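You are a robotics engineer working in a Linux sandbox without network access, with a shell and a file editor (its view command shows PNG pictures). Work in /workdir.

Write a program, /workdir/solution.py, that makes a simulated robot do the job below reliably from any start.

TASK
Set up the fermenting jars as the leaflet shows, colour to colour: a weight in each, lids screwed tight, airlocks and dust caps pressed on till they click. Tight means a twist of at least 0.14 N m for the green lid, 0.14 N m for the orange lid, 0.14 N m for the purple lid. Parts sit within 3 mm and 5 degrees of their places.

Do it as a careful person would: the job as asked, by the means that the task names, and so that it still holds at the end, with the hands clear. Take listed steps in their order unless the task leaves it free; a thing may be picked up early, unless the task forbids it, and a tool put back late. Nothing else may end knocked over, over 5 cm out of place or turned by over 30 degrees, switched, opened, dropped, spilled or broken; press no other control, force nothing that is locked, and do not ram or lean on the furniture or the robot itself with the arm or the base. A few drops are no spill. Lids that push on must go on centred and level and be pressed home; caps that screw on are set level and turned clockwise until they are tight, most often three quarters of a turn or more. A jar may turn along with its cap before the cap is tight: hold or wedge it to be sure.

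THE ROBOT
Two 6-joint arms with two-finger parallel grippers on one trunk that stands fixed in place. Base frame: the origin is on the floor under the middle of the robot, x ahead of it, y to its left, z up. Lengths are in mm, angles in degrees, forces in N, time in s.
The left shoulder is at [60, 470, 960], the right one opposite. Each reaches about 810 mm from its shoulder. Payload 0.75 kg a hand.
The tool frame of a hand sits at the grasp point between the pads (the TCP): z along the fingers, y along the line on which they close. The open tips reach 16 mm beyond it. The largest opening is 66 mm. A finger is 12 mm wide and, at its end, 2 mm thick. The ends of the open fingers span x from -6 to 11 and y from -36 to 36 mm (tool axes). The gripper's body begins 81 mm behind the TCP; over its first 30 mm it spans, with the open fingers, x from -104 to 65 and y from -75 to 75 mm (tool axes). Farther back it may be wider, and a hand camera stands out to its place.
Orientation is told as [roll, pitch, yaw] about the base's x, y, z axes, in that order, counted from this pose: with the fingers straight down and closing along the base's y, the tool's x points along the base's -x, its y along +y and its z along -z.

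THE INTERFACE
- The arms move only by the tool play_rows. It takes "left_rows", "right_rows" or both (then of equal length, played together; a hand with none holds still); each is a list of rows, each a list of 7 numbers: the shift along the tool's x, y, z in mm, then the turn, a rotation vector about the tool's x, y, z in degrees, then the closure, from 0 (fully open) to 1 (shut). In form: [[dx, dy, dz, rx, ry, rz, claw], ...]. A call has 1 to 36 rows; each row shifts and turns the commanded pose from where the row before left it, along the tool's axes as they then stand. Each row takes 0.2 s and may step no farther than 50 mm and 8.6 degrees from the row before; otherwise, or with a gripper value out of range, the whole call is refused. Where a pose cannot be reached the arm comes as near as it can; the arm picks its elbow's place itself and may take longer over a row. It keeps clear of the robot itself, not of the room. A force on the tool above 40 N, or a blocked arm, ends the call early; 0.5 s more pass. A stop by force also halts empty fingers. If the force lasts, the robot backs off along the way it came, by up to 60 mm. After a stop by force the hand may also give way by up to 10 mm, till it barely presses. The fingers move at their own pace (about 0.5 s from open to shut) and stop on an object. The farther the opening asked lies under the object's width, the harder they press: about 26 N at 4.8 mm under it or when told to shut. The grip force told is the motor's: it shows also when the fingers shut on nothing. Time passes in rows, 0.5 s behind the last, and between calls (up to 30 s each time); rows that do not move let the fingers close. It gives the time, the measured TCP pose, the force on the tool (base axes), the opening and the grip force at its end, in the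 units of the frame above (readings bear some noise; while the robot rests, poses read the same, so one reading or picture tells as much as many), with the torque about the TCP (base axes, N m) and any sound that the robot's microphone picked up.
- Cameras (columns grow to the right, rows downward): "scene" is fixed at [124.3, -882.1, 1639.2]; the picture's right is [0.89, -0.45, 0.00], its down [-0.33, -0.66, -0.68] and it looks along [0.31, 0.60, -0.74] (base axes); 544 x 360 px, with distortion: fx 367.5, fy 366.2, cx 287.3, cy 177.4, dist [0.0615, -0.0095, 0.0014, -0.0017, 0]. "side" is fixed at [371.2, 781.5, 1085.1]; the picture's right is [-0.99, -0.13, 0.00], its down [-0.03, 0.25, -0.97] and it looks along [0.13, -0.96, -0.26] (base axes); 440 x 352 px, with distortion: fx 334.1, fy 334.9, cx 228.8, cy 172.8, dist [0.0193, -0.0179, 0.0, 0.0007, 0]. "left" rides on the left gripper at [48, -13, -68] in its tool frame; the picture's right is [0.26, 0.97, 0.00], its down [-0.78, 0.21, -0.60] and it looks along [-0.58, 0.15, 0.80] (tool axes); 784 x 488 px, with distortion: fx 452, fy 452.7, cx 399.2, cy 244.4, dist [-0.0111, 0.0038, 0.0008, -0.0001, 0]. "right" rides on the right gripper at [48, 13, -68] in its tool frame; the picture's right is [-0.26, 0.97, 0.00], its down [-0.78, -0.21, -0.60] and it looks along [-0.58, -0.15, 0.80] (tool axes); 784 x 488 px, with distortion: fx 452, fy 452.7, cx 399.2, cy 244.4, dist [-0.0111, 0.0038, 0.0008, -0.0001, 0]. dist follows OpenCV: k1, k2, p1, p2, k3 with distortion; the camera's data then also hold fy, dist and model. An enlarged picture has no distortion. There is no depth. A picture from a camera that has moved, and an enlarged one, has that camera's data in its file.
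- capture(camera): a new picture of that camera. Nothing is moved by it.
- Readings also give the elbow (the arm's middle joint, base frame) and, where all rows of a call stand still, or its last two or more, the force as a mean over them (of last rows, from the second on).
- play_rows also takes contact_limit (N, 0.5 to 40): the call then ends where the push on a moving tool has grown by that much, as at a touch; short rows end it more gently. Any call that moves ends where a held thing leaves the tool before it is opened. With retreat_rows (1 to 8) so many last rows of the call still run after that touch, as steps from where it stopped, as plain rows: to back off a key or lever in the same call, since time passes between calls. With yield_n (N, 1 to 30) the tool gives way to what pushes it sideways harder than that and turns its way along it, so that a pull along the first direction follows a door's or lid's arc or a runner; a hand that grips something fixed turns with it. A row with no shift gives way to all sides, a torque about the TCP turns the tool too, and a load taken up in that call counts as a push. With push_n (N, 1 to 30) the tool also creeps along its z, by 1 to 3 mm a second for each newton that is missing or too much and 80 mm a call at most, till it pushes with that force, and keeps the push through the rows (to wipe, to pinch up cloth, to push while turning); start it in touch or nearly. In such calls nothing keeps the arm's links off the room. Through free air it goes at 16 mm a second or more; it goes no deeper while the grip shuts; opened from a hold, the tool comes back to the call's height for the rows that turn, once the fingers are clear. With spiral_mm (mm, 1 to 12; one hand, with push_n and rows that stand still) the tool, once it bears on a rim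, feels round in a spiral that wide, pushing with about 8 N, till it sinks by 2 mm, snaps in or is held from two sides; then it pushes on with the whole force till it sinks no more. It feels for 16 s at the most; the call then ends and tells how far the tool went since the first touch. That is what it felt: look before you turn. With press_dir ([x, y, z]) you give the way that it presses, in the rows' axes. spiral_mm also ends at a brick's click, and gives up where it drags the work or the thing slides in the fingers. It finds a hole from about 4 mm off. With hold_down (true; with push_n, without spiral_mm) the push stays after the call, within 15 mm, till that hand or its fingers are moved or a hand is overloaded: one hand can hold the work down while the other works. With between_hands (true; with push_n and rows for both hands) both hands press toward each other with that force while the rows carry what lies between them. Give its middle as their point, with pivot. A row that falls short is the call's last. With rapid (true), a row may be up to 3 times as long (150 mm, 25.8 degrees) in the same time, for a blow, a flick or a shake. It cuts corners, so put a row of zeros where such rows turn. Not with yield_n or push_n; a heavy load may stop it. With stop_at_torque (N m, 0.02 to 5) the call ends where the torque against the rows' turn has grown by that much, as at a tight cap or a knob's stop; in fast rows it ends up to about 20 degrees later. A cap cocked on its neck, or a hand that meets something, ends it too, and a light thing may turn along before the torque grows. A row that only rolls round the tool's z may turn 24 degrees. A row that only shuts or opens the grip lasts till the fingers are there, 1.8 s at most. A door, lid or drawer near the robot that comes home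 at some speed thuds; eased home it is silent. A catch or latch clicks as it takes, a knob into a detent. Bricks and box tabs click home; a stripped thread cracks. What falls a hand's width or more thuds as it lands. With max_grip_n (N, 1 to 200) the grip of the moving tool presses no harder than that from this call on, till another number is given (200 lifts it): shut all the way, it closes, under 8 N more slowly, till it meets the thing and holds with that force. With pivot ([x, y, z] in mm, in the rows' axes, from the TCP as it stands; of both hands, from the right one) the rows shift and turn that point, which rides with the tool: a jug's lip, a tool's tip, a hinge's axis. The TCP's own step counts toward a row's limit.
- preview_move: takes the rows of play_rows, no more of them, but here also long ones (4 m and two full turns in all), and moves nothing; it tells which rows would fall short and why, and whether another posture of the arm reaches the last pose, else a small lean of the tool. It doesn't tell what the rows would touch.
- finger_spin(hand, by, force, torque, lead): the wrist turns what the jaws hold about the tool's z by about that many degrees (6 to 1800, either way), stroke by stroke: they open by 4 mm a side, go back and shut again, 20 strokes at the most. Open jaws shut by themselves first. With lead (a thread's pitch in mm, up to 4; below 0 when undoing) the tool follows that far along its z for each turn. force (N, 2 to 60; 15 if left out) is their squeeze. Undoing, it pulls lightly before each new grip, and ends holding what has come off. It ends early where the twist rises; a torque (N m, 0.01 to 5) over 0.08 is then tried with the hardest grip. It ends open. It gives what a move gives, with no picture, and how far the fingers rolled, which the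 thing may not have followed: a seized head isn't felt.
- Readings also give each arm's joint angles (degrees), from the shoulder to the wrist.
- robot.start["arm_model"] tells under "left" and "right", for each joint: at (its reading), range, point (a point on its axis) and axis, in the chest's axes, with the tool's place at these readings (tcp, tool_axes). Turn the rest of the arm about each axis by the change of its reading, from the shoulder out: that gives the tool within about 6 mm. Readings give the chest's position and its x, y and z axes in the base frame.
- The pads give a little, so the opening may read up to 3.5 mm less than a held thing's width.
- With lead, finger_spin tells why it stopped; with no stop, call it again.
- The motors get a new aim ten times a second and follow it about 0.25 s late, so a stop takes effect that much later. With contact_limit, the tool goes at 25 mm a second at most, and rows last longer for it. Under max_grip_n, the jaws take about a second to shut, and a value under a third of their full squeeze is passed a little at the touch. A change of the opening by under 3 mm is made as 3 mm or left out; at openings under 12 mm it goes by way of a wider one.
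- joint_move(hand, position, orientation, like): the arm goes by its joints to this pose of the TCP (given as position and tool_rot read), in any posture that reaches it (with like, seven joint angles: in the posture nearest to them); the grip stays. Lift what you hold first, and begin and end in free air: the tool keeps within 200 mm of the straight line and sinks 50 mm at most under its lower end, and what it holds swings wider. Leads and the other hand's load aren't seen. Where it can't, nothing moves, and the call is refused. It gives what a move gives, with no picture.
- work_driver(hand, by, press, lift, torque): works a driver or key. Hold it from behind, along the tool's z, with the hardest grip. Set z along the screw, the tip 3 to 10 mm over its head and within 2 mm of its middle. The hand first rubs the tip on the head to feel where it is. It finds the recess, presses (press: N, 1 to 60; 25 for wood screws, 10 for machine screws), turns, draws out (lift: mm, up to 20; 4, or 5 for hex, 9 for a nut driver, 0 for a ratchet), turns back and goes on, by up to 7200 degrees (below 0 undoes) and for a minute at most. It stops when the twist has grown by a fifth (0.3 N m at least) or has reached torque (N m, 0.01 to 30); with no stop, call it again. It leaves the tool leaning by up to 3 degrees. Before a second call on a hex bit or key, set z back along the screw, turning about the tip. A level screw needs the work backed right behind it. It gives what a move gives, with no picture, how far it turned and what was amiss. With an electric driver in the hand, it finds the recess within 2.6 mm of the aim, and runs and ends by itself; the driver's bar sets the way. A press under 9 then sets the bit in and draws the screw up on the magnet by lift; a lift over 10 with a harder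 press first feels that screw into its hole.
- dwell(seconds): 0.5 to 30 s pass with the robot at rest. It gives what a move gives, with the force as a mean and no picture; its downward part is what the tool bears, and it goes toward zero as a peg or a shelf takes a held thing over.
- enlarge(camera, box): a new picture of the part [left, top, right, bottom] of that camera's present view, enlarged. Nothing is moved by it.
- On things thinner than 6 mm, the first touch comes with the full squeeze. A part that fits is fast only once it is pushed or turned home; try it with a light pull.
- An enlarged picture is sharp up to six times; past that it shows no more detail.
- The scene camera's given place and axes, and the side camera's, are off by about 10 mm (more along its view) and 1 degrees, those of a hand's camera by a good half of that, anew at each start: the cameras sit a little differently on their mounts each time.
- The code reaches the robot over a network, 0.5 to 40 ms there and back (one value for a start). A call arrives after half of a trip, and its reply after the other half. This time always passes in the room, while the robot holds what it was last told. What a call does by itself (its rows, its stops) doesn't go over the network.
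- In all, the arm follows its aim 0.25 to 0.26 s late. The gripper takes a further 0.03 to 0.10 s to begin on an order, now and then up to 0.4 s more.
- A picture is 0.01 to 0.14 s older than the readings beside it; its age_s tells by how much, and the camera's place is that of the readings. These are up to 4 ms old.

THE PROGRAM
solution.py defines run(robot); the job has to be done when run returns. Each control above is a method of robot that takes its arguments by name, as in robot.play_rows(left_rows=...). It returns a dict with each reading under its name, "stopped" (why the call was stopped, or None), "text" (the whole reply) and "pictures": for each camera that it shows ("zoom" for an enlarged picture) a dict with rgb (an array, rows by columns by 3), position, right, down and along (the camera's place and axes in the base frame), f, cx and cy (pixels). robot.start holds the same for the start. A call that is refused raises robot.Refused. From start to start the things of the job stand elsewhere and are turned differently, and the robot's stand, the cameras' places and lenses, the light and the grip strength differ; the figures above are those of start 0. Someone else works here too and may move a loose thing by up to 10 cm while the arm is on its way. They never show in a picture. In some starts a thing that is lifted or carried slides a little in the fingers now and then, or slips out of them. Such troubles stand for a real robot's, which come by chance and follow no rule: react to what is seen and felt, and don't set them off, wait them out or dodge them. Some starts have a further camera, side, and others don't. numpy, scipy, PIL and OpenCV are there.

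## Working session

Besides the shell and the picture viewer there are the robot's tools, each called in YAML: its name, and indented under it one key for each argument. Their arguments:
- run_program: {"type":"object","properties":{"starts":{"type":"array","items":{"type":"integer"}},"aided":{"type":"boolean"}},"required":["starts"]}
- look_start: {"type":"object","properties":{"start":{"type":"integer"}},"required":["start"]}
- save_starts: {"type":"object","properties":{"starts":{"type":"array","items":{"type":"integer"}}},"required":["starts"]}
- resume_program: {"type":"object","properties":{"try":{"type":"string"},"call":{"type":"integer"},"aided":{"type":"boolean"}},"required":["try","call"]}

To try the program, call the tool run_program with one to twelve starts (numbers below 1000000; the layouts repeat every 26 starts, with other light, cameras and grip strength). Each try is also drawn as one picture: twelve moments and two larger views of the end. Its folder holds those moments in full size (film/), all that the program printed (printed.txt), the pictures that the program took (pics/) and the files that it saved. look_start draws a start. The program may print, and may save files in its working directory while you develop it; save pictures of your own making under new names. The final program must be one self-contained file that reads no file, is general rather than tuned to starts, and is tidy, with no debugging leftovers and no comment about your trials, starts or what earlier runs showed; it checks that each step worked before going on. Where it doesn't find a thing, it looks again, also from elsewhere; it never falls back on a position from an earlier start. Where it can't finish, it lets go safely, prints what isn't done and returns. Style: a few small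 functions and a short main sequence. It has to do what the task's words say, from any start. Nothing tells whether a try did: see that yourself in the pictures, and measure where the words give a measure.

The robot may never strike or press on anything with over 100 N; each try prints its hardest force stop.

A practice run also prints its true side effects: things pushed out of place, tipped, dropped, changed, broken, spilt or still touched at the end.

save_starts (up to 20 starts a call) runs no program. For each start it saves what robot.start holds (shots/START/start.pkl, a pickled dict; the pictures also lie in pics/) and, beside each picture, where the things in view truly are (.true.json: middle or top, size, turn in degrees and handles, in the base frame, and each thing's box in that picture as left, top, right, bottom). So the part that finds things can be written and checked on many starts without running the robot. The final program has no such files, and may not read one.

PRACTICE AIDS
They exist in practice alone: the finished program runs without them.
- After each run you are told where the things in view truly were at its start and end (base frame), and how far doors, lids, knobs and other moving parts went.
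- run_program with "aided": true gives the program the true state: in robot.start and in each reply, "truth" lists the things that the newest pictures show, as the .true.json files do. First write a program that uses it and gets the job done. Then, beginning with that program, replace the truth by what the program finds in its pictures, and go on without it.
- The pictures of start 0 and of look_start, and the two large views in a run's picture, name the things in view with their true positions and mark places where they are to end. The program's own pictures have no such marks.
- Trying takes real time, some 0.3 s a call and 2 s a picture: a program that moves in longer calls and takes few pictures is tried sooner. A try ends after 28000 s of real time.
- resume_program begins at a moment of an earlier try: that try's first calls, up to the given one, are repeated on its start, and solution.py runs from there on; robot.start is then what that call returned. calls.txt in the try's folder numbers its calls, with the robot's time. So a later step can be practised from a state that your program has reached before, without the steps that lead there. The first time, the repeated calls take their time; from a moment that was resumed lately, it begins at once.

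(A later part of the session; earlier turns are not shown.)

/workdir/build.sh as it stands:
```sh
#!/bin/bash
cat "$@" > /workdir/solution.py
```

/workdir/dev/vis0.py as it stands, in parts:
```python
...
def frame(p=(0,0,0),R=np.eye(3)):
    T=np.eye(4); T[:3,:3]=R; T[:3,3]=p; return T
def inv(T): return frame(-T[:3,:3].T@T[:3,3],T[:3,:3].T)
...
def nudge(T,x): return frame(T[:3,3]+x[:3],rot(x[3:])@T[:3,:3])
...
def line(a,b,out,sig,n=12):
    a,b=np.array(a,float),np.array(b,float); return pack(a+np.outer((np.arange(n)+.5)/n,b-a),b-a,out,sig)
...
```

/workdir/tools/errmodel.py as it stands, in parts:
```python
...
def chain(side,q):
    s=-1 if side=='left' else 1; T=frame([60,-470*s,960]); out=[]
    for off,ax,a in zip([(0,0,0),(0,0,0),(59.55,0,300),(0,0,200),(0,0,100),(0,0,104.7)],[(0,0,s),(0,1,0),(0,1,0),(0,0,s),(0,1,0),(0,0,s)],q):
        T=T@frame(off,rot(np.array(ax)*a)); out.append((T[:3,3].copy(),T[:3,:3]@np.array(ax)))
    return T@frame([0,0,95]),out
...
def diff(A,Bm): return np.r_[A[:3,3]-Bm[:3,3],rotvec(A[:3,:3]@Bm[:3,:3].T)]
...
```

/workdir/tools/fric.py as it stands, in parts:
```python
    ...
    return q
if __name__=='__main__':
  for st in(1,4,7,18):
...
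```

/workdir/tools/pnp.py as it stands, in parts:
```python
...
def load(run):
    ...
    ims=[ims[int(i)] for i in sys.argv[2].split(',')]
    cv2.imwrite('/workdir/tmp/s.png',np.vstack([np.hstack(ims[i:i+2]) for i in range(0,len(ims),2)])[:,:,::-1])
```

```bash
cd /workdir && cat tools/overview.py; ls shots/0 shots/0/pics; python3 - <<'E'
import json,glob
for f in sorted(glob.glob('/workdir/shots/0/pics/*scene*.true.json')):
    d=json.load(open(f)); print(type(d)); print(json.dumps(d)[:1500])
E
```

```text
import pickle,json,numpy as np,cv2
from PIL import Image
ims=[]
for i in range(26):
    s=pickle.load(open(f'shots/{i}/start.pkl','rb'))
    im=s['pictures']['scene']['rgb'].copy()
    cv2.putText(im,str(i),(5,25),0,0.9,(255,255,0),2)
    ims.append(im)
    print(i,list(s['pictures']),s['left_position'],s['right_position'],s['chest position'], s['pictures']['scene']['position'], s['pictures']['scene']['f'], s['pictures']['left']['f'], s['pictures']['left']['rgb'].shape, s['pictures']['scene']['rgb'].shape)
    th=json.load(open(f'shots/{i}/pics/000_scene.true.json'))['things']
    print('    ','; '.join(f"{t['name']} {int(t['centre'][0])},{int(t['centre'][1])}"+(f" yaw{int(t['yaw'])}" if 'holder' in t['name'] else '') for t in th))
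    print('    ',{t['name']:(t['size'],t['foot_top_z']) for t in th if t['name'] in('jar holder','cabbage jar','pickle weight','green lid','green airlock','green dust cap')})
for k in range(3):
    sub=ims[k*9:(k+1)*9]
    sub=[cv2.resize(a,(544,360)) for a in sub]
    while len(sub)<9: sub.append(np.zeros_like(sub[0]))
    Image.fromarray(np.vstack([np.hstack(sub[r*3:r*3+3]) for r in range(3)])).save(f'tmp/ov{k}.png')
shots/0:
pics
start.pkl

shots/0/pics:
000_left.json
000_left.png
000_left.true.json
000_right.json
000_right.png
000_right.true.json
000_scene.json
000_scene.png
000_scene.true.json
000_side.json
000_side.png
000_side.true.json
<class 'dict'>
{"time_s": 0.0, "things": [{"name": "jar holder", "centre": [630.0, -124.0, 755.0], "size": [300.0, 95.0, 30.0], "yaw": -107.0, "tilt": 0, "foot_top_z": [740.0, 770.0], "box": [299, 127, 346, 197]}, {"name": "cabbage jar", "centre": [565.0, 229.0, 795.0], "size": [60.0, 60.0, 110.0], "yaw": -80.0, "tilt": 0, "foot_top_z": [740.0, 850.0], "box": [251, 84, 268, 115]}, {"name": "pickle weight", "centre": [418.0, -69.0, 753.0], "size": [42.0, 42.0, 26.0], "yaw": -51.0, "tilt": 0, "foot_top_z": [740.0, 766.0], "box": [251, 166, 264, 177]}, {"name": "carrot jar", "centre": [675.0, 144.0, 795.0], "size": [60.0, 60.0, 110.0], "yaw": -87.0, "tilt": 0, "foot_top_z": [740.0, 850.0], "box": [287, 88, 304, 120]}, {"name": "pickle weight", "centre": [467.0, -158.0, 753.0], "size": [42.0, 42.0, 26.0], "yaw": -87.0, "tilt": 0, "foot_top_z": [740.0, 766.0], "box": [275, 178, 288, 190]}, {"name": "beetroot jar", "centre": [534.0, 90.0, 795.0], "size": [60.0, 60.0, 110.0], "yaw": -90.0, "tilt": 0, "foot_top_z": [740.0, 850.0], "box": [259, 106, 277, 139]}, {"name": "pickle weight", "centre": [465.0, -228.0, 753.0], "size": [42.0, 42.0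, 26.0], "yaw": -92.0, "tilt": 0, "foot_top_z": [740.0, 766.0], "box": [285, 193, 298, 204]}, {"name": "green lid", "centre": [449.0, -486.0, 754.0], "size": [60.0, 60.0, 28.0], "yaw": -115.0, "tilt": 0, "foot_top_z": [740.0, 768.0]}, {"name": "green airlock", "centre": [759.0, -417.0, 782.0], "size": [32.0, 32.0, 72.0], "yaw": -68.0, "tilt": 0, "foot_top_z": [746.
```

```bash
cd /workdir && cat > tools/layouts.py <<'E'
import json,glob,numpy as np,cv2,pickle
def layout(i):
    out={}
    for f in sorted(glob.glob(f'/workdir/shots/{i}/pics/*.true.json')):
        for t in json.load(open(f))['things']: out[(t['name'],tuple(t['centre']))]=t
    return list(out.values())
COL=dict(green=(0,170,0),cabbage=(0,170,0),orange=(0,140,255),carrot=(0,140,255),purple=(170,0,140),beetroot=(170,0,140),pickle=(120,120,120),jar=(60,120,170))
def plot(th,label='',s=.42):
    im=np.full((int(640*s),int(1100*s),3),255,np.uint8); P=lambda p:(int((480-p[1])*s),int((860-p[0])*s))
    for y in(470,-470):
        for r in(570,700): cv2.circle(im,P((60,y)),int(r*s),(200,200,200) if r>600 else (150,150,255),1,cv2.LINE_AA)
    cv2.line(im,P((250,500)),P((250,-700)),(0,0,0))
    for t in th:
        c=COL[t['name'].split()[0]]; p=np.array(t['centre'][:2])
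        if t['name']=='jar holder':
            a=np.radians(t['yaw']); u=np.array([np.cos(a),np.sin(a)]); v=np.array([-u[1],u[0]])
            cv2.polylines(im,[np.array([P(p+u*150*i+v*47.5*j) for i,j in((1,1),(1,-1),(-1,-1),(-1,1))])],True,c,1,cv2.LINE_AA)
            for k,n in enumerate(('green','orange','purple')): cv2.circle(im,P(p+u*95*(k-1)),int(31*s),COL[n],1,cv2.LINE_AA)
        else: cv2.circle(im,P(p),int(t['size'][0]/2*s),c,2 if 'lid' in t['name'] else -1,cv2.LINE_AA)
    cv2.putText(im,label,(4,16),0,.55,(0,0,0)); cv2.rectangle(im,(0,0),im.shape[1::-1],(0,0,0)); return im
if __name__=='__main__':
    ims=[plot(layout(i),f'{i} n{len(layout(i))}') for i in range(26)]; ims+=[ims[0]*0]*2
    cv2.imwrite('/workdir/tmp/s.png',np.vstack([np.hstack(ims[r*4:r*4+4]) for r in range(7)]))
E
python3 tools/layouts.py
```

```text
(no output)
```

View /workdir/tmp/s.png

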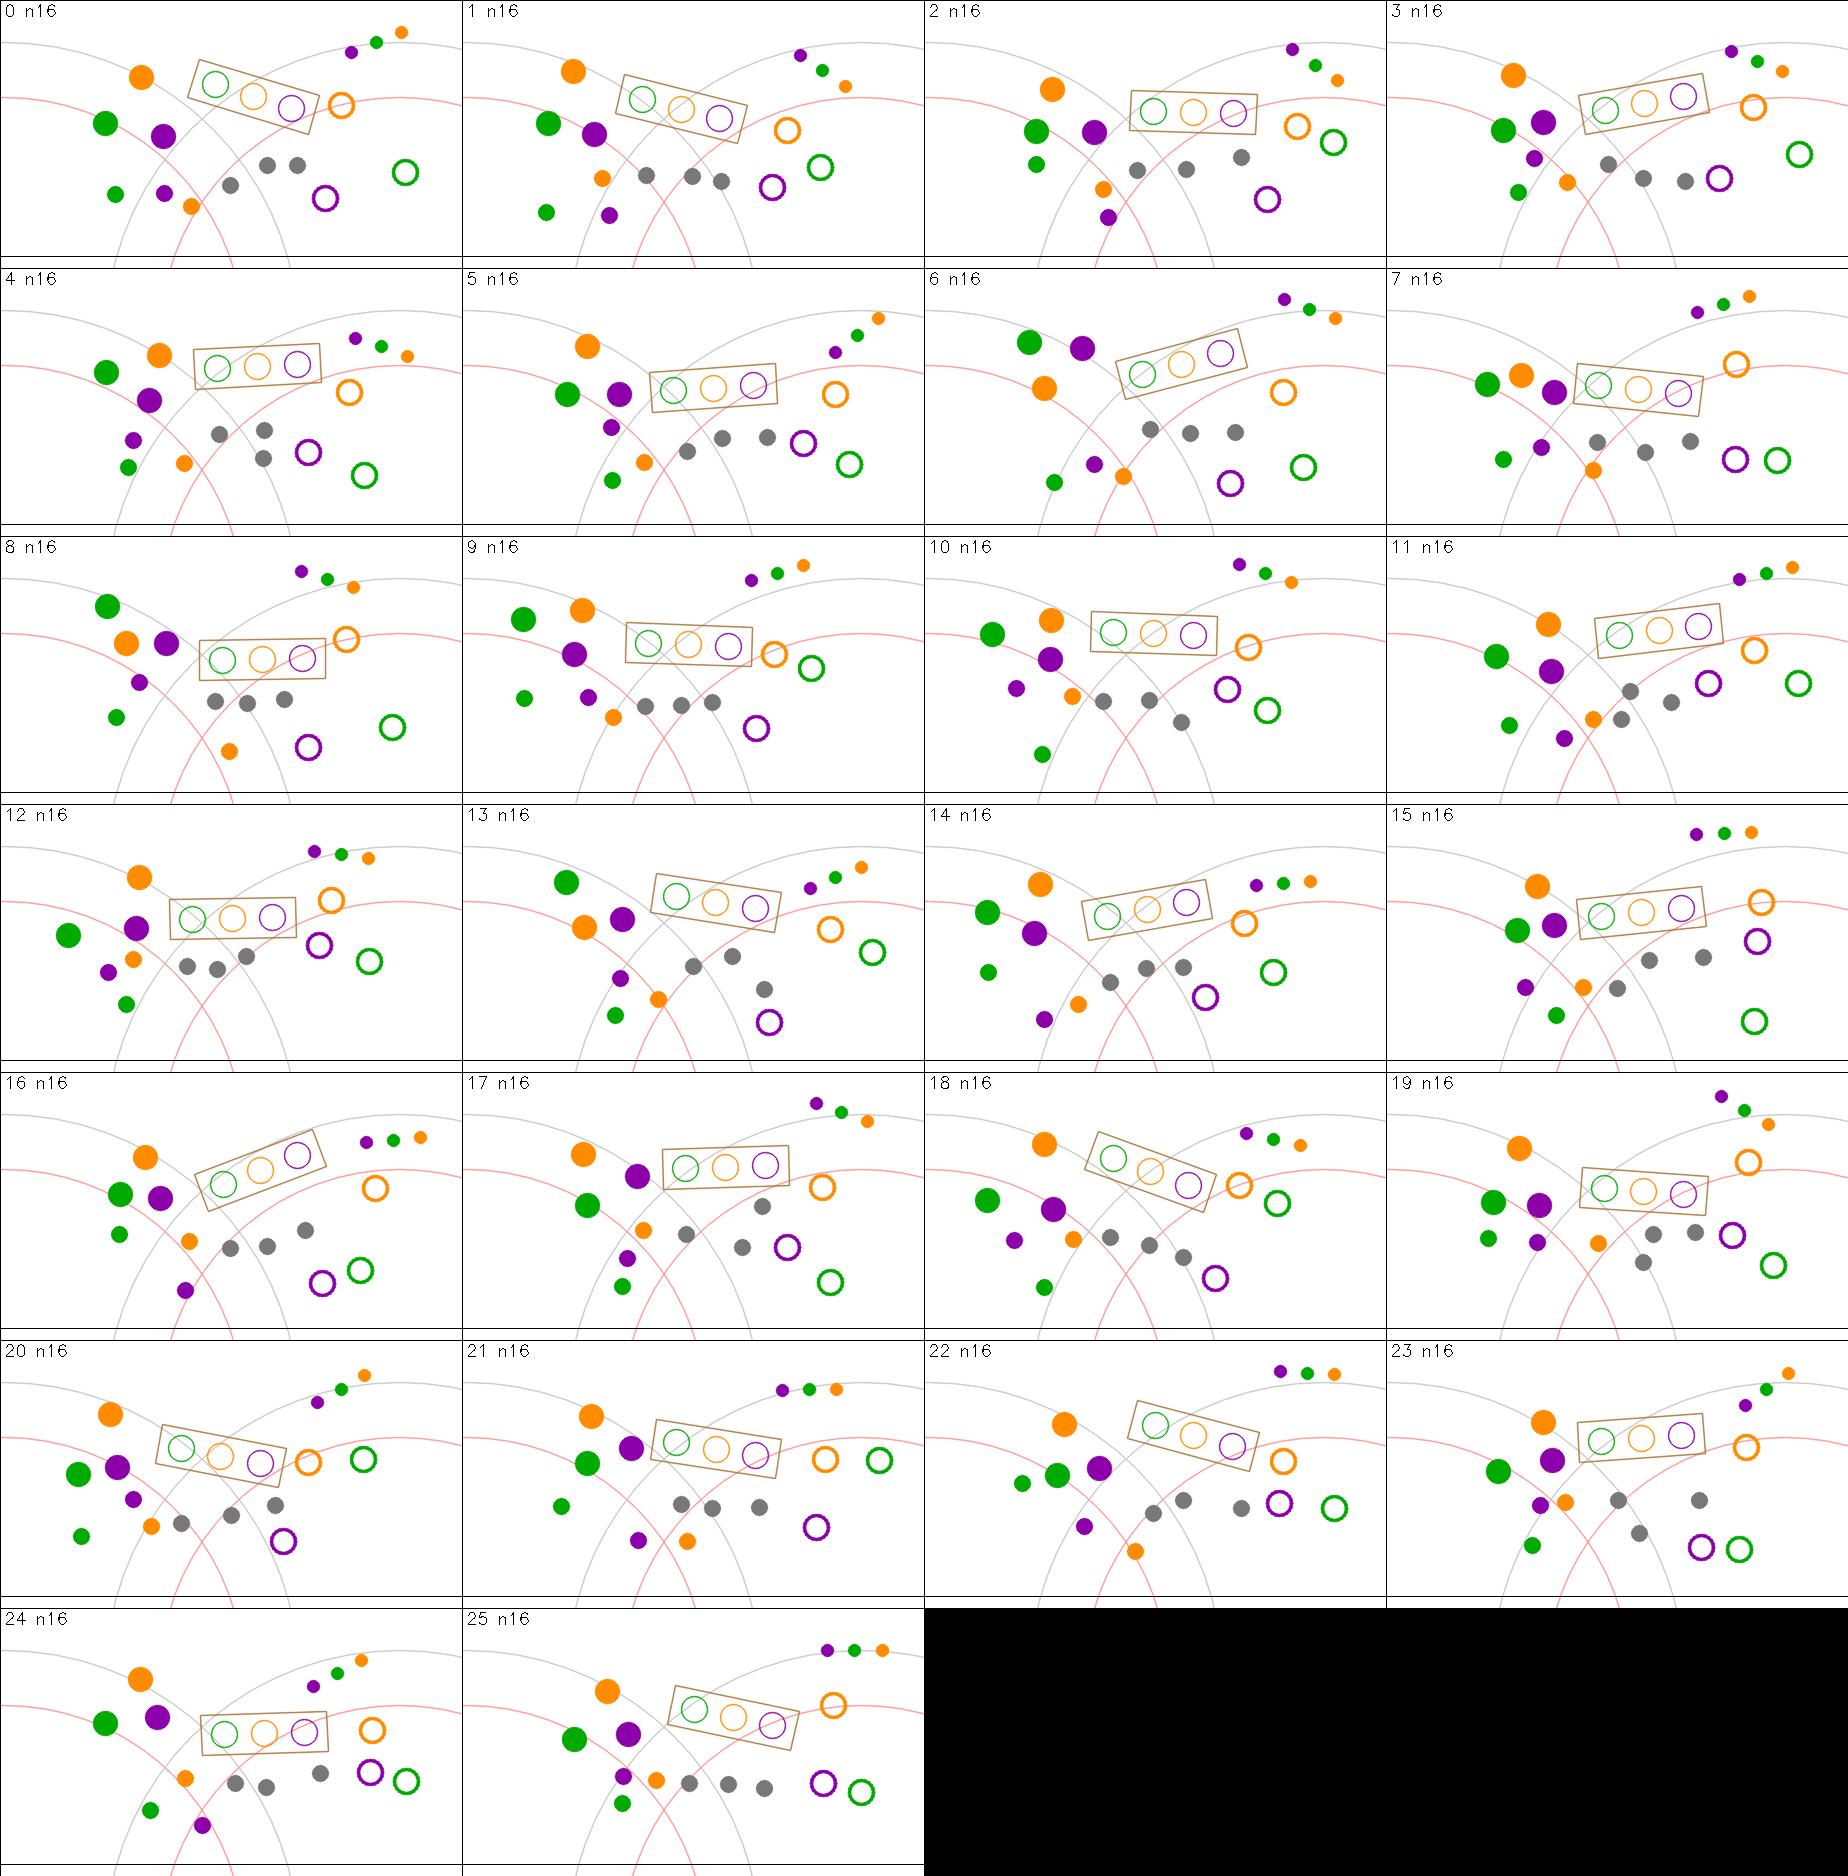

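```bash
cd /workdir
cat tools/ba.py | head -50; cat tools/pnp.py | head -30
cat > tools/dumpcal.py <<'E'
import sys; sys.path.insert(0,'/workdir/tools')
from errmodel import *
out={}
for run,st in enumerate((1,4,7,18)):
    for side in('right','left'):
        V=[b for b in B if b['run']==run and b['e']['side']==side]
        Q=[b['e']['q'][[0,1,3,4,5,6]] for b in V]
        Wt=[np.linalg.inv(np.linalg.cholesky(b['cov']*4+np.diag([.3,.3,.3,.08,.08,.08])**2)) for b in V]
        sig=np.array([3]*6+[5,5,5,1,1,1]+[2,2,2,.5,.5,.5])
        def err(x):
            o=[]
            for b,q in zip(V,Q):
                T0=chain(side,q)[0]; T=chain(side,q+x[:6])[0]; S=frame([60,470 if side=='left' else -470,960])
                T=S@nudge(np.eye(4),x[6:12])@inv(S)@T@inv(T0)@frame(b['e']['p'],b['e']['R'])@nudge(np.eye(4),x[12:18])@b['M']; o.append(diff(b['T'],T))
            return np.array(o)
        r=least_squares(lambda y:np.r_[np.concatenate([w@e for w,e in zip(Wt,err(y*sig))]),y],np.zeros(18),loss='soft_l1',max_nfev=12); x=r.x*sig
        print(st,side,x,np.median(np.abs(err(x)),0),V[0]['e']['truth'][0]['centre'])
        out[st,side]=dict(x=x,M=V[0]['M'])
pickle.dump(out,open('/workdir/tmp/cal.pkl','wb'))
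E
python3 tools/dumpcal.py
```

```text
import sys; sys.path.insert(0,'/workdir/tools')
from pnp import *
runs=sys.argv[1:]
views=[]; objs={}
for ri,run in enumerate(runs):
    for e,v,M,r in load(run):
        if not r or r[2]<.55: continue
        v.grads={}; v.pic={k:a for k,a in v.pic.items() if k!='rgb'}; e={k:a for k,a in e.items() if k!='pic'}
        its=[]
        for f,col,W in r[3]:
            key=(ri,f.__name__,col,int(W[0,3]),int(W[1,3])); objs.setdefault(key,[W,np.zeros(3),len(objs)]); its.append((f,col,key))
        views.append(dict(e=e,v=v,M=M,T0=frame(e['p'],e['R'])@M,x=r[1].copy(),its=its,run=ri))
KEYS=dict(lid=['lid_r','lid_h','gr_r','gr_h','lid_br'],cap=['cap_r','cap_h','cap_tr'],weight=['w_r','w_h','w_tr','wb_r'],holder=['pitch','ring_o'],jar=['band_r','band0','band1','veg_r','veg0','veg1'],airlock=['col_r','col0','col1'])
names=[k for a in KEYS.values() for k in a]; nd=len(names); no=len(objs)*3; N=nd+no+6*len(views)
def Wof(key,o): W=objs[key][0]; return nudge(W,np.array([o[0],o[1],0,0,0,o[2]]))
for reach in(6,5,4,3,3,2,2):
    H=np.zeros((N,N)); g=np.zeros(N); stat={}
    for vi,V in enumerate(views):
        v=V['v']
        for f,col,key in V['its']:
            o=objs[key][1]; C=inv(nudge(V['T0'],V['x']))@Wof(key,o); c=inv(C)[:3,3]; E=f(c,col); e,n,w,vis=measure(v,C,E,reach)
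            fn=lambda x,o,E:((v.px(apply(inv(nudge(V['T0'],x))@Wof(key,o),E[:,:3]))-e)*n).sum(1)
            r=fn(V['x'],o,E); 
            if (np.abs(r)<2)[vis&(w>0)].sum()<.5*vis.sum() and reach<4: continue
            J=[(fn(V['x']+1e-3*a,o,E)-r)/1e-3 for a in np.eye(6)]+[(fn(V['x'],o+1e-3*a,E)-r)/1e-3 for a in np.eye(3)]
            for k in KEYS[f.__name__]:
                D[k]+=1e-3; E2=f(c,col); D[k]-=1e-3; J.append((fn(V['x'],o,E2)-r)/1e-3 if E2.shape==E.shape else 0*r)
            J=np.array(J).T; idx=np.r_[nd+no+6*vi+np.arange(6),nd+3*objs[key][2]+np.arange(3),[names.index(k) for k in KEYS[f.__name__]]]
            w2=w/(1+(r/(reach/4))**2)/.5**2; H[np.ix_(idx,idx)]+=J.T@(J*w2[:,None]); g[idx]+=J.T@(w2*r); stat.setdefault((f.__name__,col),[]).extend(np.abs(r[w>0]))
    x=np.r_[np.zeros(nd),np.concatenate([o[1] for o in objs.values()]),np.concatenate([V['x'] for V in views])]
    sig=np.r_[np.full(nd,2.),np.tile([.15,.15,.2],len(objs)),np.tile([20,20,20,6,6,6],len(views))]
    Hh=H+np.diag(sig**-2); dx=-np.linalg.solve(Hh,g+x/sig**2)
    for k,d in zip(names,dx): D[k]+=d
    for o in objs.values(): o[1]+=dx[nd+3*o[2]:nd+3*o[2]+3]
    for vi,V in enumerate(views): V['x']+=dx[nd+no+6*vi:nd+no+6*vi+6]
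print({k:round(float(D[k]),2) for k in names}); print({k:round(float(np.median(a)),2) for k,a in stat.items()})
Cv=np.linalg.inv(Hh)
out=[dict(e=V['e'],M=V['M'],T=nudge(V['T0'],V['x']),run=V['run'],cov=Cv[nd+no+6*vi:nd+no+6*vi+6,nd+no+6*vi:nd+no+6*vi+6]) for vi,V in enumerate(views)]
pickle.dump(out,open('/workdir/tmp/ba.pkl','wb'))
import sys,pickle,glob; sys.path.insert(0,'/workdir/dev')
from vis0 import *
def fit_mount(view,side,gap):
    M0=mount(side); E=fingers(gap); u,n=place(view,inv(M0),E)
    g=cv2.GaussianBlur(np.minimum(view.rgb.mean(2),110),(0,0),4); gx,gy=cv2.Sobel(g,-1,1,0),cv2.Sobel(g,-1,0,1)
    S=np.stack(np.meshgrid(*[np.arange(-15,15.1,1.5)]*3),-1).reshape(-1,3)
    U=np.round(view.px(apply(inv(M0),E[None,:,:3]-S[:,None]))).astype(int); x=U[...,0].clip(0,783); y=U[...,1].clip(0,487)
    x=np.r_[S[(gx[y,x]*n[:,0]+gy[y,x]*n[:,1]).mean(1).argmax()],0,0,0]
    for reach in(12,6,3,2):
        e,n,w,vis=measure(view,inv(nudge(M0,x)),E,reach)
        x,H=solve(lambda x:(((view.px(apply(inv(nudge(M0,x)),E[:,:3]))-e)*n).sum(1),w),x,[6,6,8,.6,.6,.6],reach/3)
    return nudge(M0,x),x
def fit_cam(view,things,T0):
    items=[]
    for f,col,W in things:
        C=inv(T0)@W; c=inv(C)[:3,3]
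        if np.linalg.norm(c)>560 or C[2,3]<40: continue
        E=f(c,col); u,_=place(view,C,E)
        if view.seen(u).mean()<.25: continue
        items.append((f,col,W))
    # rotation search
    cands=[]
    for f,col,W in items:
        if f in(airlock,): continue
        C=inv(T0)@W; E=f(inv(C)[:3,3],col); sh,sc=slide(view,C,E,75); X=apply(W,E[:,:3]).mean(0)
        if sc>.3: cands.append((X,view.px(apply(inv(T0),X))+sh,sc))
    if len(cands)<2: return None
    X=np.array([c[0] for c in cands]); U=np.array([c[1] for c in cands]); w=np.repeat([c[2] for c in cands],2); x=np.zeros(6)
    for sc in(40,20,10,6): x,_=solve(lambda x:((view.px(apply(inv(nudge(T0,x)),X))-U).ravel(),w*3),x,[10,10,10,4,4,4],sc)
    for reach in(16,10,6,4,3,2):
1 right [-0.35 -0.09  0.48  1.3  -1.03 -4.22 -1.36 -1.17  0.31  0.08 -0.15 -0.04  0.76  0.    0.22 -0.18  0.15 -0.07] [0.11 0.15 0.15 0.02 0.03 0.02] [600.0, -42.0, 755.0]
1 left [-0.93 -0.42 -0.19  2.98  1.41 -1.34  3.6   1.81 -0.66 -0.1   0.47  0.1   1.01 -0.1   0.73  0.14  0.22  0.04] [0.18 0.14 0.17 0.02 0.05 0.03] [600.0, -42.0, 755.0]
4 right [ 1.72  0.36 -0.41 -5.44  0.51  2.38  0.19  2.39 -0.42 -0.37 -0.22  0.19 -0.04  0.14  0.03  0.09  0.08  0.07] [0.58 0.45 0.28 0.05 0.1  0.12] [626.0, -133.0, 755.0]
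4 left [-0.3   0.32  0.22  0.99 -2.43  1.45 -6.92  0.27 -0.78  0.06 -0.48  0.03  0.76  0.04  0.14  0.13  0.19 -0.02] [0.15 0.18 0.2  0.03 0.06 0.02] [626.0, -133.0, 755.0]
7 right [ 0.01  0.26 -0.02 -0.09  1.71 -0.03  5.47 -0.4  -0.82  0.1  -0.16  0.    0.6  -0.06 -0.12 -0.15  0.25 -0.02] [0.2  0.26 0.2  0.03 0.05 0.02] [570.0, -121.0, 755.0]
7 left [ 0.76  0.16  0.36 -2.53 -2.73  0.3  -7.58 -1.78  1.61  0.07 -0.13 -0.08  1.01  0.21  0.38  0.21  0.09  0.  ] [0.32 0.19 0.21 0.05 0.06 0.06] [570.0, -121.0, 755.0]
18 right [ 0.63 -0.09 -0.47 -2.23  1.1  -1.35  1.87  1.46 -0.77 -0.16  0.37  0.07  0.77  0.21  0.1  -0.11  0.3  -0.05] [0.2  0.24 0.22 0.06 0.04 0.04] [622.0, -60.0, 755.0]
18 left [ 0.01  0.11 -0.51 -0.15  0.95  3.04  0.61 -0.4  -1.81  0.1  -0.   -0.    0.93  0.11 -0.03  0.19  0.17 -0.06] [0.19 0.19 0.16 0.05 0.05 0.04] [622.0, -60.0, 755.0]
```

```bash
cd /workdir && cat > dev/core1.py <<'E'
import numpy as np, pickle, cv2
from scipy.spatial.transform import Rotation
np.set_printoptions(precision=1,suppress=True,linewidth=220)
def rot(v): return cv2.Rodrigues(np.radians(np.array(v,float)))[0]
def rotvec(R): return np.degrees(Rotation.from_matrix(R).as_rotvec())
def frame(p=(0,0,0),R=np.eye(3)):
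    T=np.eye(4); T[:3,:3]=R; T[:3,3]=p; return T
def inv(T): return frame(-T[:3,:3].T@T[:3,3],T[:3,:3].T)
def apply(T,X): return X@T[:3,:3].T+T[:3,3]
def nudge(T,x): return frame(T[:3,3]+x[:3],rot(x[3:])@T[:3,:3])
def diff(A,B): return np.r_[A[:3,3]-B[:3,3],rotvec(A[:3,:3]@B[:3,:3].T)]
R0=np.diag([-1.,1.,-1.])
def att(az,tilt=0,roll=0): return rot([0,0,az])@rot([0,-tilt,0])@R0@rot([0,0,roll])
LINKS=[(0,0,0),(0,0,0),(59.55,0,300),(0,0,200),(0,0,100),(0,0,104.7)]
STIFF=np.radians([43,265,227,78,37,10.4])
def say(*a): print(*a,file=open('log.txt','a'))
LOG=[]; MOVES=[]
def truth(r,name): return [t for t in r['truth'] if t['name']==name]
class Arm:
    def __init__(s,robot,side,cal):
        s.robot,s.side,s.sign=robot,side,(-1 if side=='left' else 1); s.shoulder=frame([60,-470*s.sign,960])
        s.axes=np.array([(0,0,s.sign),(0,1,0),(0,1,0),(0,0,s.sign),(0,1,0),(0,0,s.sign)],float)
        x=cal['x']; s.zero=x[:6]; s.base=nudge(s.shoulder,x[6:12]); s.mount=nudge(np.eye(4),x[12:18])@cal['M']
        s.read(robot.start); s.cmd=s.q.copy(); s.g=1-s.gap/66 if s.gf<3 else 1.; s.g=float(np.clip(s.g,0,1)); s.bias=np.zeros(6); s.band=np.array([.15,.45,.45,.3,.25,.4]); s.load=0
    def chain(s,q):
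        T=np.eye(4); out=[]
        for off,ax,a in zip(LINKS,s.axes,q):
            T=T@frame(off,rot(ax*a)); out.append(T)
        return out+[T@frame([0,0,95])]
    def fk(s,q): return s.chain(q)[-1]
    def jac(s,q):
        C=s.chain(q); A=[T[:3,:3]@a for T,a in zip(C,s.axes)]
        return np.array([np.r_[np.cross(a,C[-1][:3,3]-T[:3,3])/1000,a] for T,a in zip(C,A)]).T
    def ik(s,T,near):
        w=T[:3,3]-199.7*T[:3,2]; r=np.hypot(*w[:2]); a,b=305.85,300; c=(w@w-a*a-b*b)/(2*a*b)
        if c>.995: raise ValueError(f'out of reach {np.linalg.norm(w)}')
        e=np.arccos(c); az=np.degrees(np.arctan2(w[1],w[0])); q2=np.degrees(np.arctan2(r,w[2])-np.arctan2(b*np.sin(e),a+b*c))-11.227; q4=np.degrees(e)+11.227
        R=(rot([0,0,az])@rot([0,q2+q4,0])).T@T[:3,:3]; out=[]
        for k in(1,-1):
            q=np.r_[s.sign*az,q2,q4,np.degrees([s.sign*np.arctan2(k*R[1,2],k*R[0,2]),k*np.arccos(np.clip(R[2,2],-1,1)),s.sign*np.arctan2(k*R[2,1],-k*R[2,0])])]
            out.append(near+(q-near+180)%360-180)
        return min(out,key=lambda q:np.abs(q-near).sum())
    def true(s,q): return s.base@s.fk(q+s.zero)
    def joints(s,T,near=None): return s.ik(inv(s.base)@T,(s.q if near is None else near)+s.zero)-s.zero
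    def read(s,r):
        h=s.side; s.r=r; q=np.array(r[h+'_joint angles'])[[0,1,3,4,5,6]]
        T=frame(r[h+'_position'],Rotation.from_euler('xyz',r[h+'_tool_rot'],degrees=True).as_matrix()@R0)
        J=s.jac(q)*np.r_[[17.45]*3,[1]*3][:,None]
        s.q=q+np.linalg.lstsq(np.vstack([J,np.eye(6)]),np.r_[diff(T,s.shoulder@s.fk(q)),np.zeros(6)],rcond=None)[0]
        s.T=s.true(s.q); s.p=s.T[:3,3]; s.F=np.array(r.get(h+'_mean force',r[h+'_contact_force'])); s.M=np.array(r[h+'_moment']); s.gap=r[h+'_finger_gap']; s.gf=r[h+'_grasp_force']
    def az(s,p): d=np.array(p[:2])-s.shoulder[:2,3]; return np.degrees(np.arctan2(d[1],d[0]))
    def note(s,r,tag,goal=None):
        s.read(r)
        extra=[l for l in r['text'].split('\n') if not l.startswith(('left_','right_','time','chest','left joints','right joints'))]
        MOVES.append(dict(tag=tag,side=s.side,q=s.q,cmd=s.cmd.copy(),T=s.T,F=s.F,M=s.M,r={k:v for k,v in r.items() if k!='pictures'})); pickle.dump(MOVES,open('moves.pkl','wb'))
        say(f"{r['time']:.0f} {s.side[0]} {tag} p{s.p}",'' if goal is None else f'e{diff(s.T,goal)}',f"dq{np.round((s.cmd-s.q)*10).astype(int)} F{np.round(s.F).astype(int)} M{np.round(s.M*100).astype(int)} g{s.gap}/{s.gf:.0f}",r['stopped'] or '',extra or '')
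        return r
    def jump(s,T,near=None):
        q=s.joints(T,near); C=s.shoulder@s.fk(q); s.cmd=q
        o=Rotation.from_matrix(C[:3,:3]@R0).as_euler('xyz',degrees=True)
        return s.note(s.robot.joint_move(hand=s.side,position=C[:3,3].tolist(),orientation=o.tolist(),like=[*q[:2],0,*q[2:]]),'jump',T)
    def rows(s,Q):
        out=[]
        for q in Q:
            D=inv(s.fk(s.cmd))@s.fk(q); out.append([*map(float,D[:3,3]),*map(float,rotvec(D[:3,:3])),s.g]); s.cmd=np.array(q)
        return out
    def play(s,Q,tag='',goal=None,**k):
        rows=s.rows(Q)
        for i in range(0,len(rows),36):
            r=s.robot.play_rows(**{s.side+'_rows':rows[i:i+36]},**k)
            if r['stopped']: break
        return s.note(r,tag,goal)
    def sag(s,q):
        C=s.chain(q); P=[T[:3,3] for T in C]
        masses=[(2,P[1]*.2+P[2]*.8,.8),(3,(P[2]+P[3])/2,.32),(4,(P[3]+P[4])/2,.41),(5,(P[4]+P[5])/2,.12),(6,apply(C[-1],np.array([-10,0,-105.])),.55)]
        return np.array([sum(np.cross(c-T[:3,3],[0,0,9.81*m])@T[:3,:3]@a for k,c,m in masses if k>i)/1000 for i,(T,a) in enumerate(zip(C,s.axes))])/STIFF
    def push(s,q,F): return s.jac(q)[:3].T@np.array(F,float)/STIFF
    def snap(s,tag='',cam=None,box=None):
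        r=s.robot.capture(camera=cam or s.side) if box is None else s.robot.enlarge(camera=cam or s.side,box=[int(b) for b in box])
        pic=list(r['pictures'].values())[0]
        LOG.append(dict(tag=tag,side=s.side,cam=cam or s.side,pic=pic,q=s.q,T=s.T,M=s.mount,gap=s.gap,truth=r.get('truth'),time=s.r['time'])); pickle.dump(LOG,open('log.pkl','wb'))
        return r
def arms(robot,start):
    C=pickle.load(open('/workdir/tmp/cal.pkl','rb')); return [Arm(robot,h,C[start,h]) for h in('left','right')]
E
cat > dev/e5.py <<'E'
def run(robot):
    L,R=arms(robot,18); rng=np.random.default_rng(0)
    for A in (R,L):
        p=np.array([400,-250*A.sign,950.]); A.jump(frame(p,att(A.az(p))))
        for k in range(9 if A is R else 4):
            az=rng.uniform(-10,35)*A.sign; t=rng.choice([0,0,25]); D=rng.uniform(330,540)+t*3
            p=np.r_[A.shoulder[:2,3]+D*rot([0,0,az])[:2,0],rng.uniform(900,960)]
            q=A.joints(frame(p,att(az+rng.uniform(-20,20),t,rng.uniform(-50,50))))
            n=int(np.abs(q-A.cmd).max()/3.5)+3; A.play(list(np.linspace(A.cmd,q,n+1)[1:])+[q]*2,'big')
            for m in(2,1.5,1,.5):
                q=q+m*rng.choice([-1,1],6); A.play([q]*3,'small')
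E
./build.sh dev/core1.py dev/e5.py && python3 - <<'E'
import pickle,numpy as np,sys
sys.path.insert(0,'/workdir'); import solution as S
class Rb: start=pickle.load(open('/workdir/shots/18/start.pkl','rb'))
L,R=S.arms(Rb,18)
for A in(L,R): print(A.q,A.joints(A.T),A.p,A.sag(A.q),A.push(A.q,[0,0,-20]))
E
```

```text
[41.2 10.2 83.1 -0.  88.  41. ] [41.2 10.2 83.1 -0.  88.  41. ] [ 365.9  202.8 1027.6] [ 0.  -1.2 -0.8 -0.  -0.   0. ] [ 0.   1.8  1.5  0.  -0.1  0. ]
[ 61.4  22.3  58.   -0.  100.8  61.1] [ 61.4  22.3  58.   -0.  100.8  61.1] [ 283.8  -66.9 1065.6] [ 0.  -1.4 -0.8 -0.  -0.   0. ] [ 0.   2.   1.5  0.  -0.1 -0. ]
```

run_program:
  starts: [18]
  aided: true

```text
start 18: the program ran to its end; ended at 117 s after 67 calls; force stops 0; side effects: none; picture: runs/008_start18/film.png
truly, at the start (base frame, mm): jar holder middle [622.0, -60.0, 755.0], turned -110.0 degrees; cabbage jar middle [555.0, 330.0, 795.0], turned -74.0 degrees; pickle weight middle [465.0, 37.0, 753.0], turned -67.0 degrees; carrot jar middle [687.0, 194.0, 795.0], turned -91.0 degrees; pickle weight middle [446.0, -56.0, 753.0], turned -109.0 degrees; beetroot jar middle [533.0, 172.0, 795.0], turned -84.0 degrees; pickle weight middle [419.0, -138.0, 753.0], turned -84.0 degrees; green lid middle [547.0, -361.0, 754.0], turned -110.0 degrees; green airlock middle [700.0, -353.0, 782.0], turned -102.0 degrees; green dust cap middle [348.0, 194.0, 749.0], turned -86.0 degrees; orange lid middle [589.0, -270.0, 754.0], turned -90.0 degrees; orange airlock middle [686.0, -416.0, 782.0], turned -102.0 degrees; orange dust cap middle [461.0, 124.0, 749.0], turned -89.0 degrees; purple lid middle [369.0, -214.0, 754.0], turned -100.0 degrees; purple airlock middle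 [714.0, -289.0, 782.0], turned -102.0 degrees; purple dust cap middle [459.0, 265.0, 749.0], turned -100.0 degrees
truly, at the end (base frame, mm): jar holder middle [622.0, -60.0, 755.0], turned -110.0 degrees; cabbage jar middle [555.0, 330.0, 795.0], turned -74.0 degrees; pickle weight middle [465.0, 37.0, 753.0], turned -67.0 degrees; carrot jar middle [687.0, 194.0, 795.0], turned -91.0 degrees; pickle weight middle [446.0, -56.0, 753.0], turned -109.0 degrees; beetroot jar middle [533.0, 172.0, 795.0], turned -84.0 degrees; pickle weight middle [419.0, -138.0, 753.0], turned -84.0 degrees; green lid middle [547.0, -361.0, 754.0], turned -110.0 degrees; green airlock middle [700.0, -353.0, 782.0], turned -102.0 degrees; green dust cap middle [348.0, 194.0, 749.0], turned -86.0 degrees; orange lid middle [589.0, -270.0, 754.0], turned -90.0 degrees; orange airlock middle [686.0, -416.0, 782.0], turned -102.0 degrees; orange dust cap middle [461.0, 124.0, 749.0], turned -89.0 degrees; purple lid middle [369.0, -214.0, 754.0], turned -100.0 degrees; purple airlock middle [714.0, -289.0, 782.0], turned -102.0 degrees; purple dust cap middle [459.0, 265.0, 749.0], turned -100.0 degrees
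```

```bash
cd /workdir && cat > tools/fric3.py <<'E'
import pickle,numpy as np,sys
sys.path.insert(0,'/workdir'); import solution as S
class Rb: start=pickle.load(open('/workdir/shots/18/start.pkl','rb'))
L,R=S.arms(Rb,18); M=pickle.load(open(sys.argv[1],'rb')); np.set_printoptions(precision=2)
for A in(R,L):
    V=[m for m in M if m['side']==A.side]; q=np.array([m['q'] for m in V]); c=np.array([m['cmd'] for m in V]); sg=np.array([A.sag(m['q']) for m in V])[1:]
    d=np.diff(c,axis=0); e=(c-q)[1:]
    for j in range(6):
        k=np.abs(d[:,j])>.9; X=np.c_[np.ones(k.sum()),np.sign(d[k,j]),sg[k,j]]; x=np.linalg.lstsq(X,e[k,j],rcond=1e-3)[0]; r=e[k,j]-X@x
        print(A.side,j,x,'sd',round(r.std(),2),'max',round(np.abs(r).max(),2),'sag range',sg[:,j].min().round(2),sg[:,j].max().round(2))
E
python3 tools/fric3.py runs/008_start18/moves.pkl; head -22 runs/008_start18/log.txt
```

```text
right 0 [0.02 0.19 0.  ] sd 0.14 max 0.46 sag range 0.0 0.0
right 1 [0.06 0.64 0.77] sd 0.15 max 0.41 sag range -1.72 -0.95
right 2 [0.38 0.35 1.25] sd 0.22 max 0.58 sag range -0.86 -0.63
right 3 [ 0.06  0.22 -0.21] sd 0.13 max 0.38 sag range -0.03 0.13
right 4 [-0.03  0.14  0.23] sd 0.22 max 0.58 sag range -0.44 0.09
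right 5 [ 0.04  0.25 -2.21] sd 0.26 max 0.54 sag range -0.07 0.08
left 0 [-0.08  0.17  0.  ] sd 0.13 max 0.32 sag range 0.0 0.0
left 1 [0.01 0.55 0.77] sd 0.16 max 0.39 sag range -1.76 -0.95
left 2 [-1.22  0.47 -0.94] sd 0.21 max 0.4 sag range -0.85 -0.7
left 3 [ 0.23  0.11 -2.66] sd 0.09 max 0.16 sag range 0.0 0.07
left 4 [-0.14  0.12  0.36] sd 0.22 max 0.35 sag range -0.38 0.09
left 5 [0.02 0.37 1.97] sd 0.17 max 0.36 sag range -0.05 -0.0
2 r jump p[ 398.2 -250.1  938.9] e[ -1.8  -0.1 -11.1  -1.2   1.5  -0.2] dq[ -2 -16   0   2  -3  -5] F[7 5 0] M[-13   4  -5] g66.0/0  
5 r big p[ 377.6 -361.5  892.6]  dq[ -1 -13  -2  -2  -1   5] F[ 6  2 -1] M[-5  7  9] g66.0/0  
6 r small p[ 360.3 -372.2  879.7]  dq[-5 -1 -3  4  3 -3] F[0 1 2] M[-4 -6 10] g66.0/0  
7 r small p[ 343.3 -375.5  867.1]  dq[ 0 -2 -2  1  2 -2] F[ 1 -1  2] M[ 5 -4  4] g66.0/0  
8 r small p[ 339.9 -376.3  863.8]  dq[ -6 -11  -1   4  -1  -1] F[ 4  2 -1] M[-3  5 10] g66.0/0  
9 r small p[ 339.  -376.4  863.7]  dq[-1 -7 -6 -2  1 -3] F[-1  0 -1] M[  1 -11 -11] g66.0/0  
12 r big p[ 472.  -443.   894.9]  dq[-3 -4 -9  0 -2 -2] F[-6  0  0] M[  2  -7 -11] g66.0/0  
13 r small p[ 473.1 -425.1  889.9]  dq[  1  -2 -11   2   3  -5] F[-7 -1  0] M[ -2 -10  -9] g66.0/0  
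14 r small p[ 472.1 -430.   875.7]  dq[-2 -4 -2  3 -1  3] F[0 0 3] M[-5 12 10] g66.0/0  
15 r small p[ 461.1 -423.7  864.7]  dq[ 3 -2 -4  3  3 -5] F[0 0 2] M[-6 -8 -2] g66.0/0  
16 r small p[ 456.5 -419.1  863.8]  dq[ 4 -8 -1  2  1  0] F[2 0 1] M[-4 -9 -1] g66.0/0  
20 r big p[ 570.6 -432.8  946.4]  dq[ -2  -2 -16   0   4  -2] F[-10   0  -1] M[ 1  0 -9] g66.0/0  
21 r small p[ 573.  -445.8  960.2]  dq[ -1 -21 -11   3   1   1] F[ 0  0 -4] M[ -2 -10  10] g66.0/0  
22 r small p[ 574.  -462.8  966.6]  dq[ -1  -6 -13  -2   4  -1] F[-8  0 -3] M[ 6 -8 -6] g66.0/0  
24 r small p[ 575.5 -474.4  959.2]  dq[-2 -3 -6  0  1 -4] F[-1  0  2] M[ 6  9 -9] g66.0/0  
25 r small p[ 576.1 -475.7  956.9]  dq[ 3 -8 -5 -1  2  1] F[1 0 2] M[7 9 7] g66.0/0  
29 r big p[ 528.4 -528.2  894.6]  dq[ -2 -15  -3  -4   0   8] F[ 8 -1 -2] M[ 2 10 -1] g66.0/0  
30 r small p[ 514.1 -519.5  897.9]  dq[  4 -15   0  -4  -4   2] F[ 7 -1 -2] M[ 8 -8 -7] g66.0/0  
31 r small p[ 502.7 -510.4  899.4]  dq[  4 -15  -1  -5  -3   7] F[ 7 -2 -2] M[ 3 -6  6] g66.0/0  
32 r small p[ 495.4 -500.1  900. ]  dq[  2 -13  -5   2   4  -3] F[ 7 -1 -2] M[-3 -9 -3] g66.0/0  
33 r small p[ 493.2 -497.2  899.3]  dq[ 4 -8 -9 -4  0 -1] F[-3  0 -2] M[ 4 -7 -7] g66.0/0  
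37 r big p[ 528.3 -318.3  946.7]  dq[  3  -5 -10   2  -1  -2] F[-5 -2  0] M[ 0 12 -8] g66.0/0  
```

```bash
cd /workdir && python3 - <<'E'
s=open('dev/core1.py').read()
s=s.replace("s.band=np.array([.15,.45,.45,.3,.25,.4])","s.band=np.array([.18,.6,.4,.18,.14,.3])")
s=s.replace("    def snap(s,","""    def aim(s,q,d,F=(0,0,0)): return q+.77*s.sag(q)+s.band*np.tanh(d/.2)+s.push(q,np.array(F,float)+[0,0,s.load])+s.bias
    def follow(s,Q,tag,goal=None,F=(0,0,0),rest=2,**k):
        Q=np.array(Q); d=np.diff(np.vstack([s.q,Q]),axis=0); d[-1]=Q[-1]-(Q[-5] if len(Q)>4 else s.q); A=[s.aim(q,e,F) for q,e in zip(Q,d)]
        out=[]; prev=s.cmd
        for a in A:
            D=diff(s.fk(a),s.fk(prev)); n=int(max(np.linalg.norm(D[:3])/45,np.linalg.norm(D[3:])/8.2))+1
            if np.abs(a-prev)[:5].max()<.01: n=int(abs(a-prev)[5]/23)+1
            out+=list(np.linspace(prev,a,n+1)[1:]); prev=a
        return s.play(out+[prev]*rest,tag,goal,**k)
    def line(s,T,step=25,tag='line',**k):
        D=diff(T,s.T); n=int(max(np.linalg.norm(D[:3])/step,np.linalg.norm(D[3:])/min(6,step/3)))+1; Q=[s.q]
        if n>2: n=int(n*1.4)
        for t in np.arange(1,n+1)/n: Q.append(s.joints(nudge(s.T,D*(t if n<3 else (1-np.cos(np.pi*t))/2)),Q[-1]))
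        s.goal=T; return s.follow(Q[1:],tag,T,**k)
    def swing(s,T,near=None,tag='swing',**k):
        q=s.joints(T,near); n=int(np.max(np.abs(q-s.q)/[3.5,4,5,7,6,7]))+2; s.goal=T
        return s.follow([s.q+(q-s.q)*(1-np.cos(np.pi*t))/2 for t in np.arange(1,n+1)/n],tag,T,**k)
    def settle(s,T=None,tol=.7,n=6):
        T=s.goal if T is None else T
        for i in range(n):
            e=diff(s.T,T)
            if np.hypot(*e[:2])<tol and abs(e[2])<tol*3 and np.hypot(*e[3:5])<tol: return
            q=s.joints(T)
            if i: s.bias+=np.clip(.3*(q-s.q),-.1,.1)
            s.follow([q],'settle',T)
    def grip(s,gap,n=2,**k):
        s.g=float(np.clip(1-gap/66,0,1)); return s.play([s.cmd]*n,'grip',**k)
    def up(s,dz,**k): return s.line(nudge(s.goal,np.array([0,0,dz,0,0,0.])),**k)
    def show(s,*names,cam=None,box=None):
        r=s.snap(' '.join(names),cam,box)
        for t in r['truth']:
            if any(n in t['name'] for n in names): say('   TRUTH',t['name'],t['centre'],'yaw',t['yaw'],'tilt',t['tilt'],t['foot_top_z'])
        return r
    def snap(s,""")
open('dev/core1.py','w').write(s)
E
cat > dev/e6.py <<'E'
def run(robot):
    L,R=arms(robot,18)
    L.jump(frame([300,300,1000],att(-35,20))); R.jump(frame([369,-260,950],att(35)))
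    R.grip(66); A=att(40); R.line(frame([369,-214,800],A)); R.settle(); R.show('purple lid')
    R.line(frame([369,-214,772],A),8); R.settle(); R.line(frame([369,-214,758],A),8); R.settle(); R.show('purple lid')
    R.grip(0,3); R.show('purple lid'); R.up(25); R.show('purple lid')
    R.line(frame([380,-350,783],att(20))); R.up(-26,step=8); R.grip(66,3); R.up(80); R.show('purple lid')
    H=frame([622,-60,740],rot([0,0,-110])); G=inv(H)@frame(apply(H,np.array([0,-39.3,23])),att(70,35))
    R.grip(40); T=H@G; R.line(nudge(T,np.array([0,0,60,0,0,0.]))); R.settle(); R.show('holder'); R.line(nudge(T,np.array([0,0,22,0,0,0.])),8); R.settle(); R.line(T,8); R.settle(); R.show('holder')
    R.grip(0,3); R.show('holder'); R.load=2; R.up(45,step=8); R.show('holder'); R.show('holder',cam='side'); R.settle(); say(robot.dwell(seconds=1)['text'])
    W=frame([320,-65,785],rot([0,0,-90])); R.line(W@G,15); R.show('holder'); R.show('holder',cam='side'); R.up(-46,step=8); R.load=0; R.up(0); R.grip(40,3); R.up(80); R.show('holder')
E
./build.sh dev/core1.py dev/e6.py
```

```text
(no output)
```

run_program:
  starts: [18]
  aided: true

```text
start 18: the program ran to its end; ended at 73 s after 57 calls; force stops 0; side effects: none; picture: runs/009_start18/film.png
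truly, at the start (base frame, mm): jar holder middle [622.0, -60.0, 755.0], turned -110.0 degrees; cabbage jar middle [555.0, 330.0, 795.0], turned -74.0 degrees; pickle weight middle [465.0, 37.0, 753.0], turned -67.0 degrees; carrot jar middle [687.0, 194.0, 795.0], turned -91.0 degrees; pickle weight middle [446.0, -56.0, 753.0], turned -109.0 degrees; beetroot jar middle [533.0, 172.0, 795.0], turned -84.0 degrees; pickle weight middle [419.0, -138.0, 753.0], turned -84.0 degrees; green lid middle [547.0, -361.0, 754.0], turned -110.0 degrees; green airlock middle [700.0, -353.0, 782.0], turned -102.0 degrees; green dust cap middle [348.0, 194.0, 749.0], turned -86.0 degrees; orange lid middle [589.0, -270.0, 754.0], turned -90.0 degrees; orange airlock middle [686.0, -416.0, 782.0], turned -102.0 degrees; orange dust cap middle [461.0, 124.0, 749.0], turned -89.0 degrees; purple lid middle [369.0, -214.0, 754.0], turned -100.0 degrees; purple airlock middle [714.0, -289.0, 782.0], turned -102.0 degrees; purple dust cap middle [459.0, 265.0, 749.0], turned -100.0 degrees
truly, at the end (base frame, mm): jar holder middle [324.0, -63.0, 755.0], turned -90.0 degrees; cabbage jar middle [555.0, 330.0, 795.0], turned -74.0 degrees; pickle weight middle [465.0, 37.0, 753.0], turned -67.0 degrees; carrot jar middle [687.0, 194.0, 795.0], turned -91.0 degrees; pickle weight middle [446.0, -56.0, 753.0], turned -109.0 degrees; beetroot jar middle [533.0, 172.0, 795.0], turned -84.0 degrees; pickle weight middle [419.0, -138.0, 753.0], turned -84.0 degrees; green lid middle [547.0, -361.0, 754.0], turned -110.0 degrees; green airlock middle [700.0, -353.0, 782.0], turned -102.0 degrees; green dust cap middle [348.0, 194.0, 749.0], turned -86.0 degrees; orange lid middle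 [589.0, -270.0, 754.0], turned -90.0 degrees; orange airlock middle [686.0, -416.0, 782.0], turned -102.0 degrees; orange dust cap middle [461.0, 124.0, 749.0], turned -89.0 degrees; purple lid middle [379.0, -348.0, 754.0], turned -119.0 degrees; purple airlock middle [714.0, -289.0, 782.0], turned -102.0 degrees; purple dust cap middle [459.0, 265.0, 749.0], turned -100.0 degrees
```

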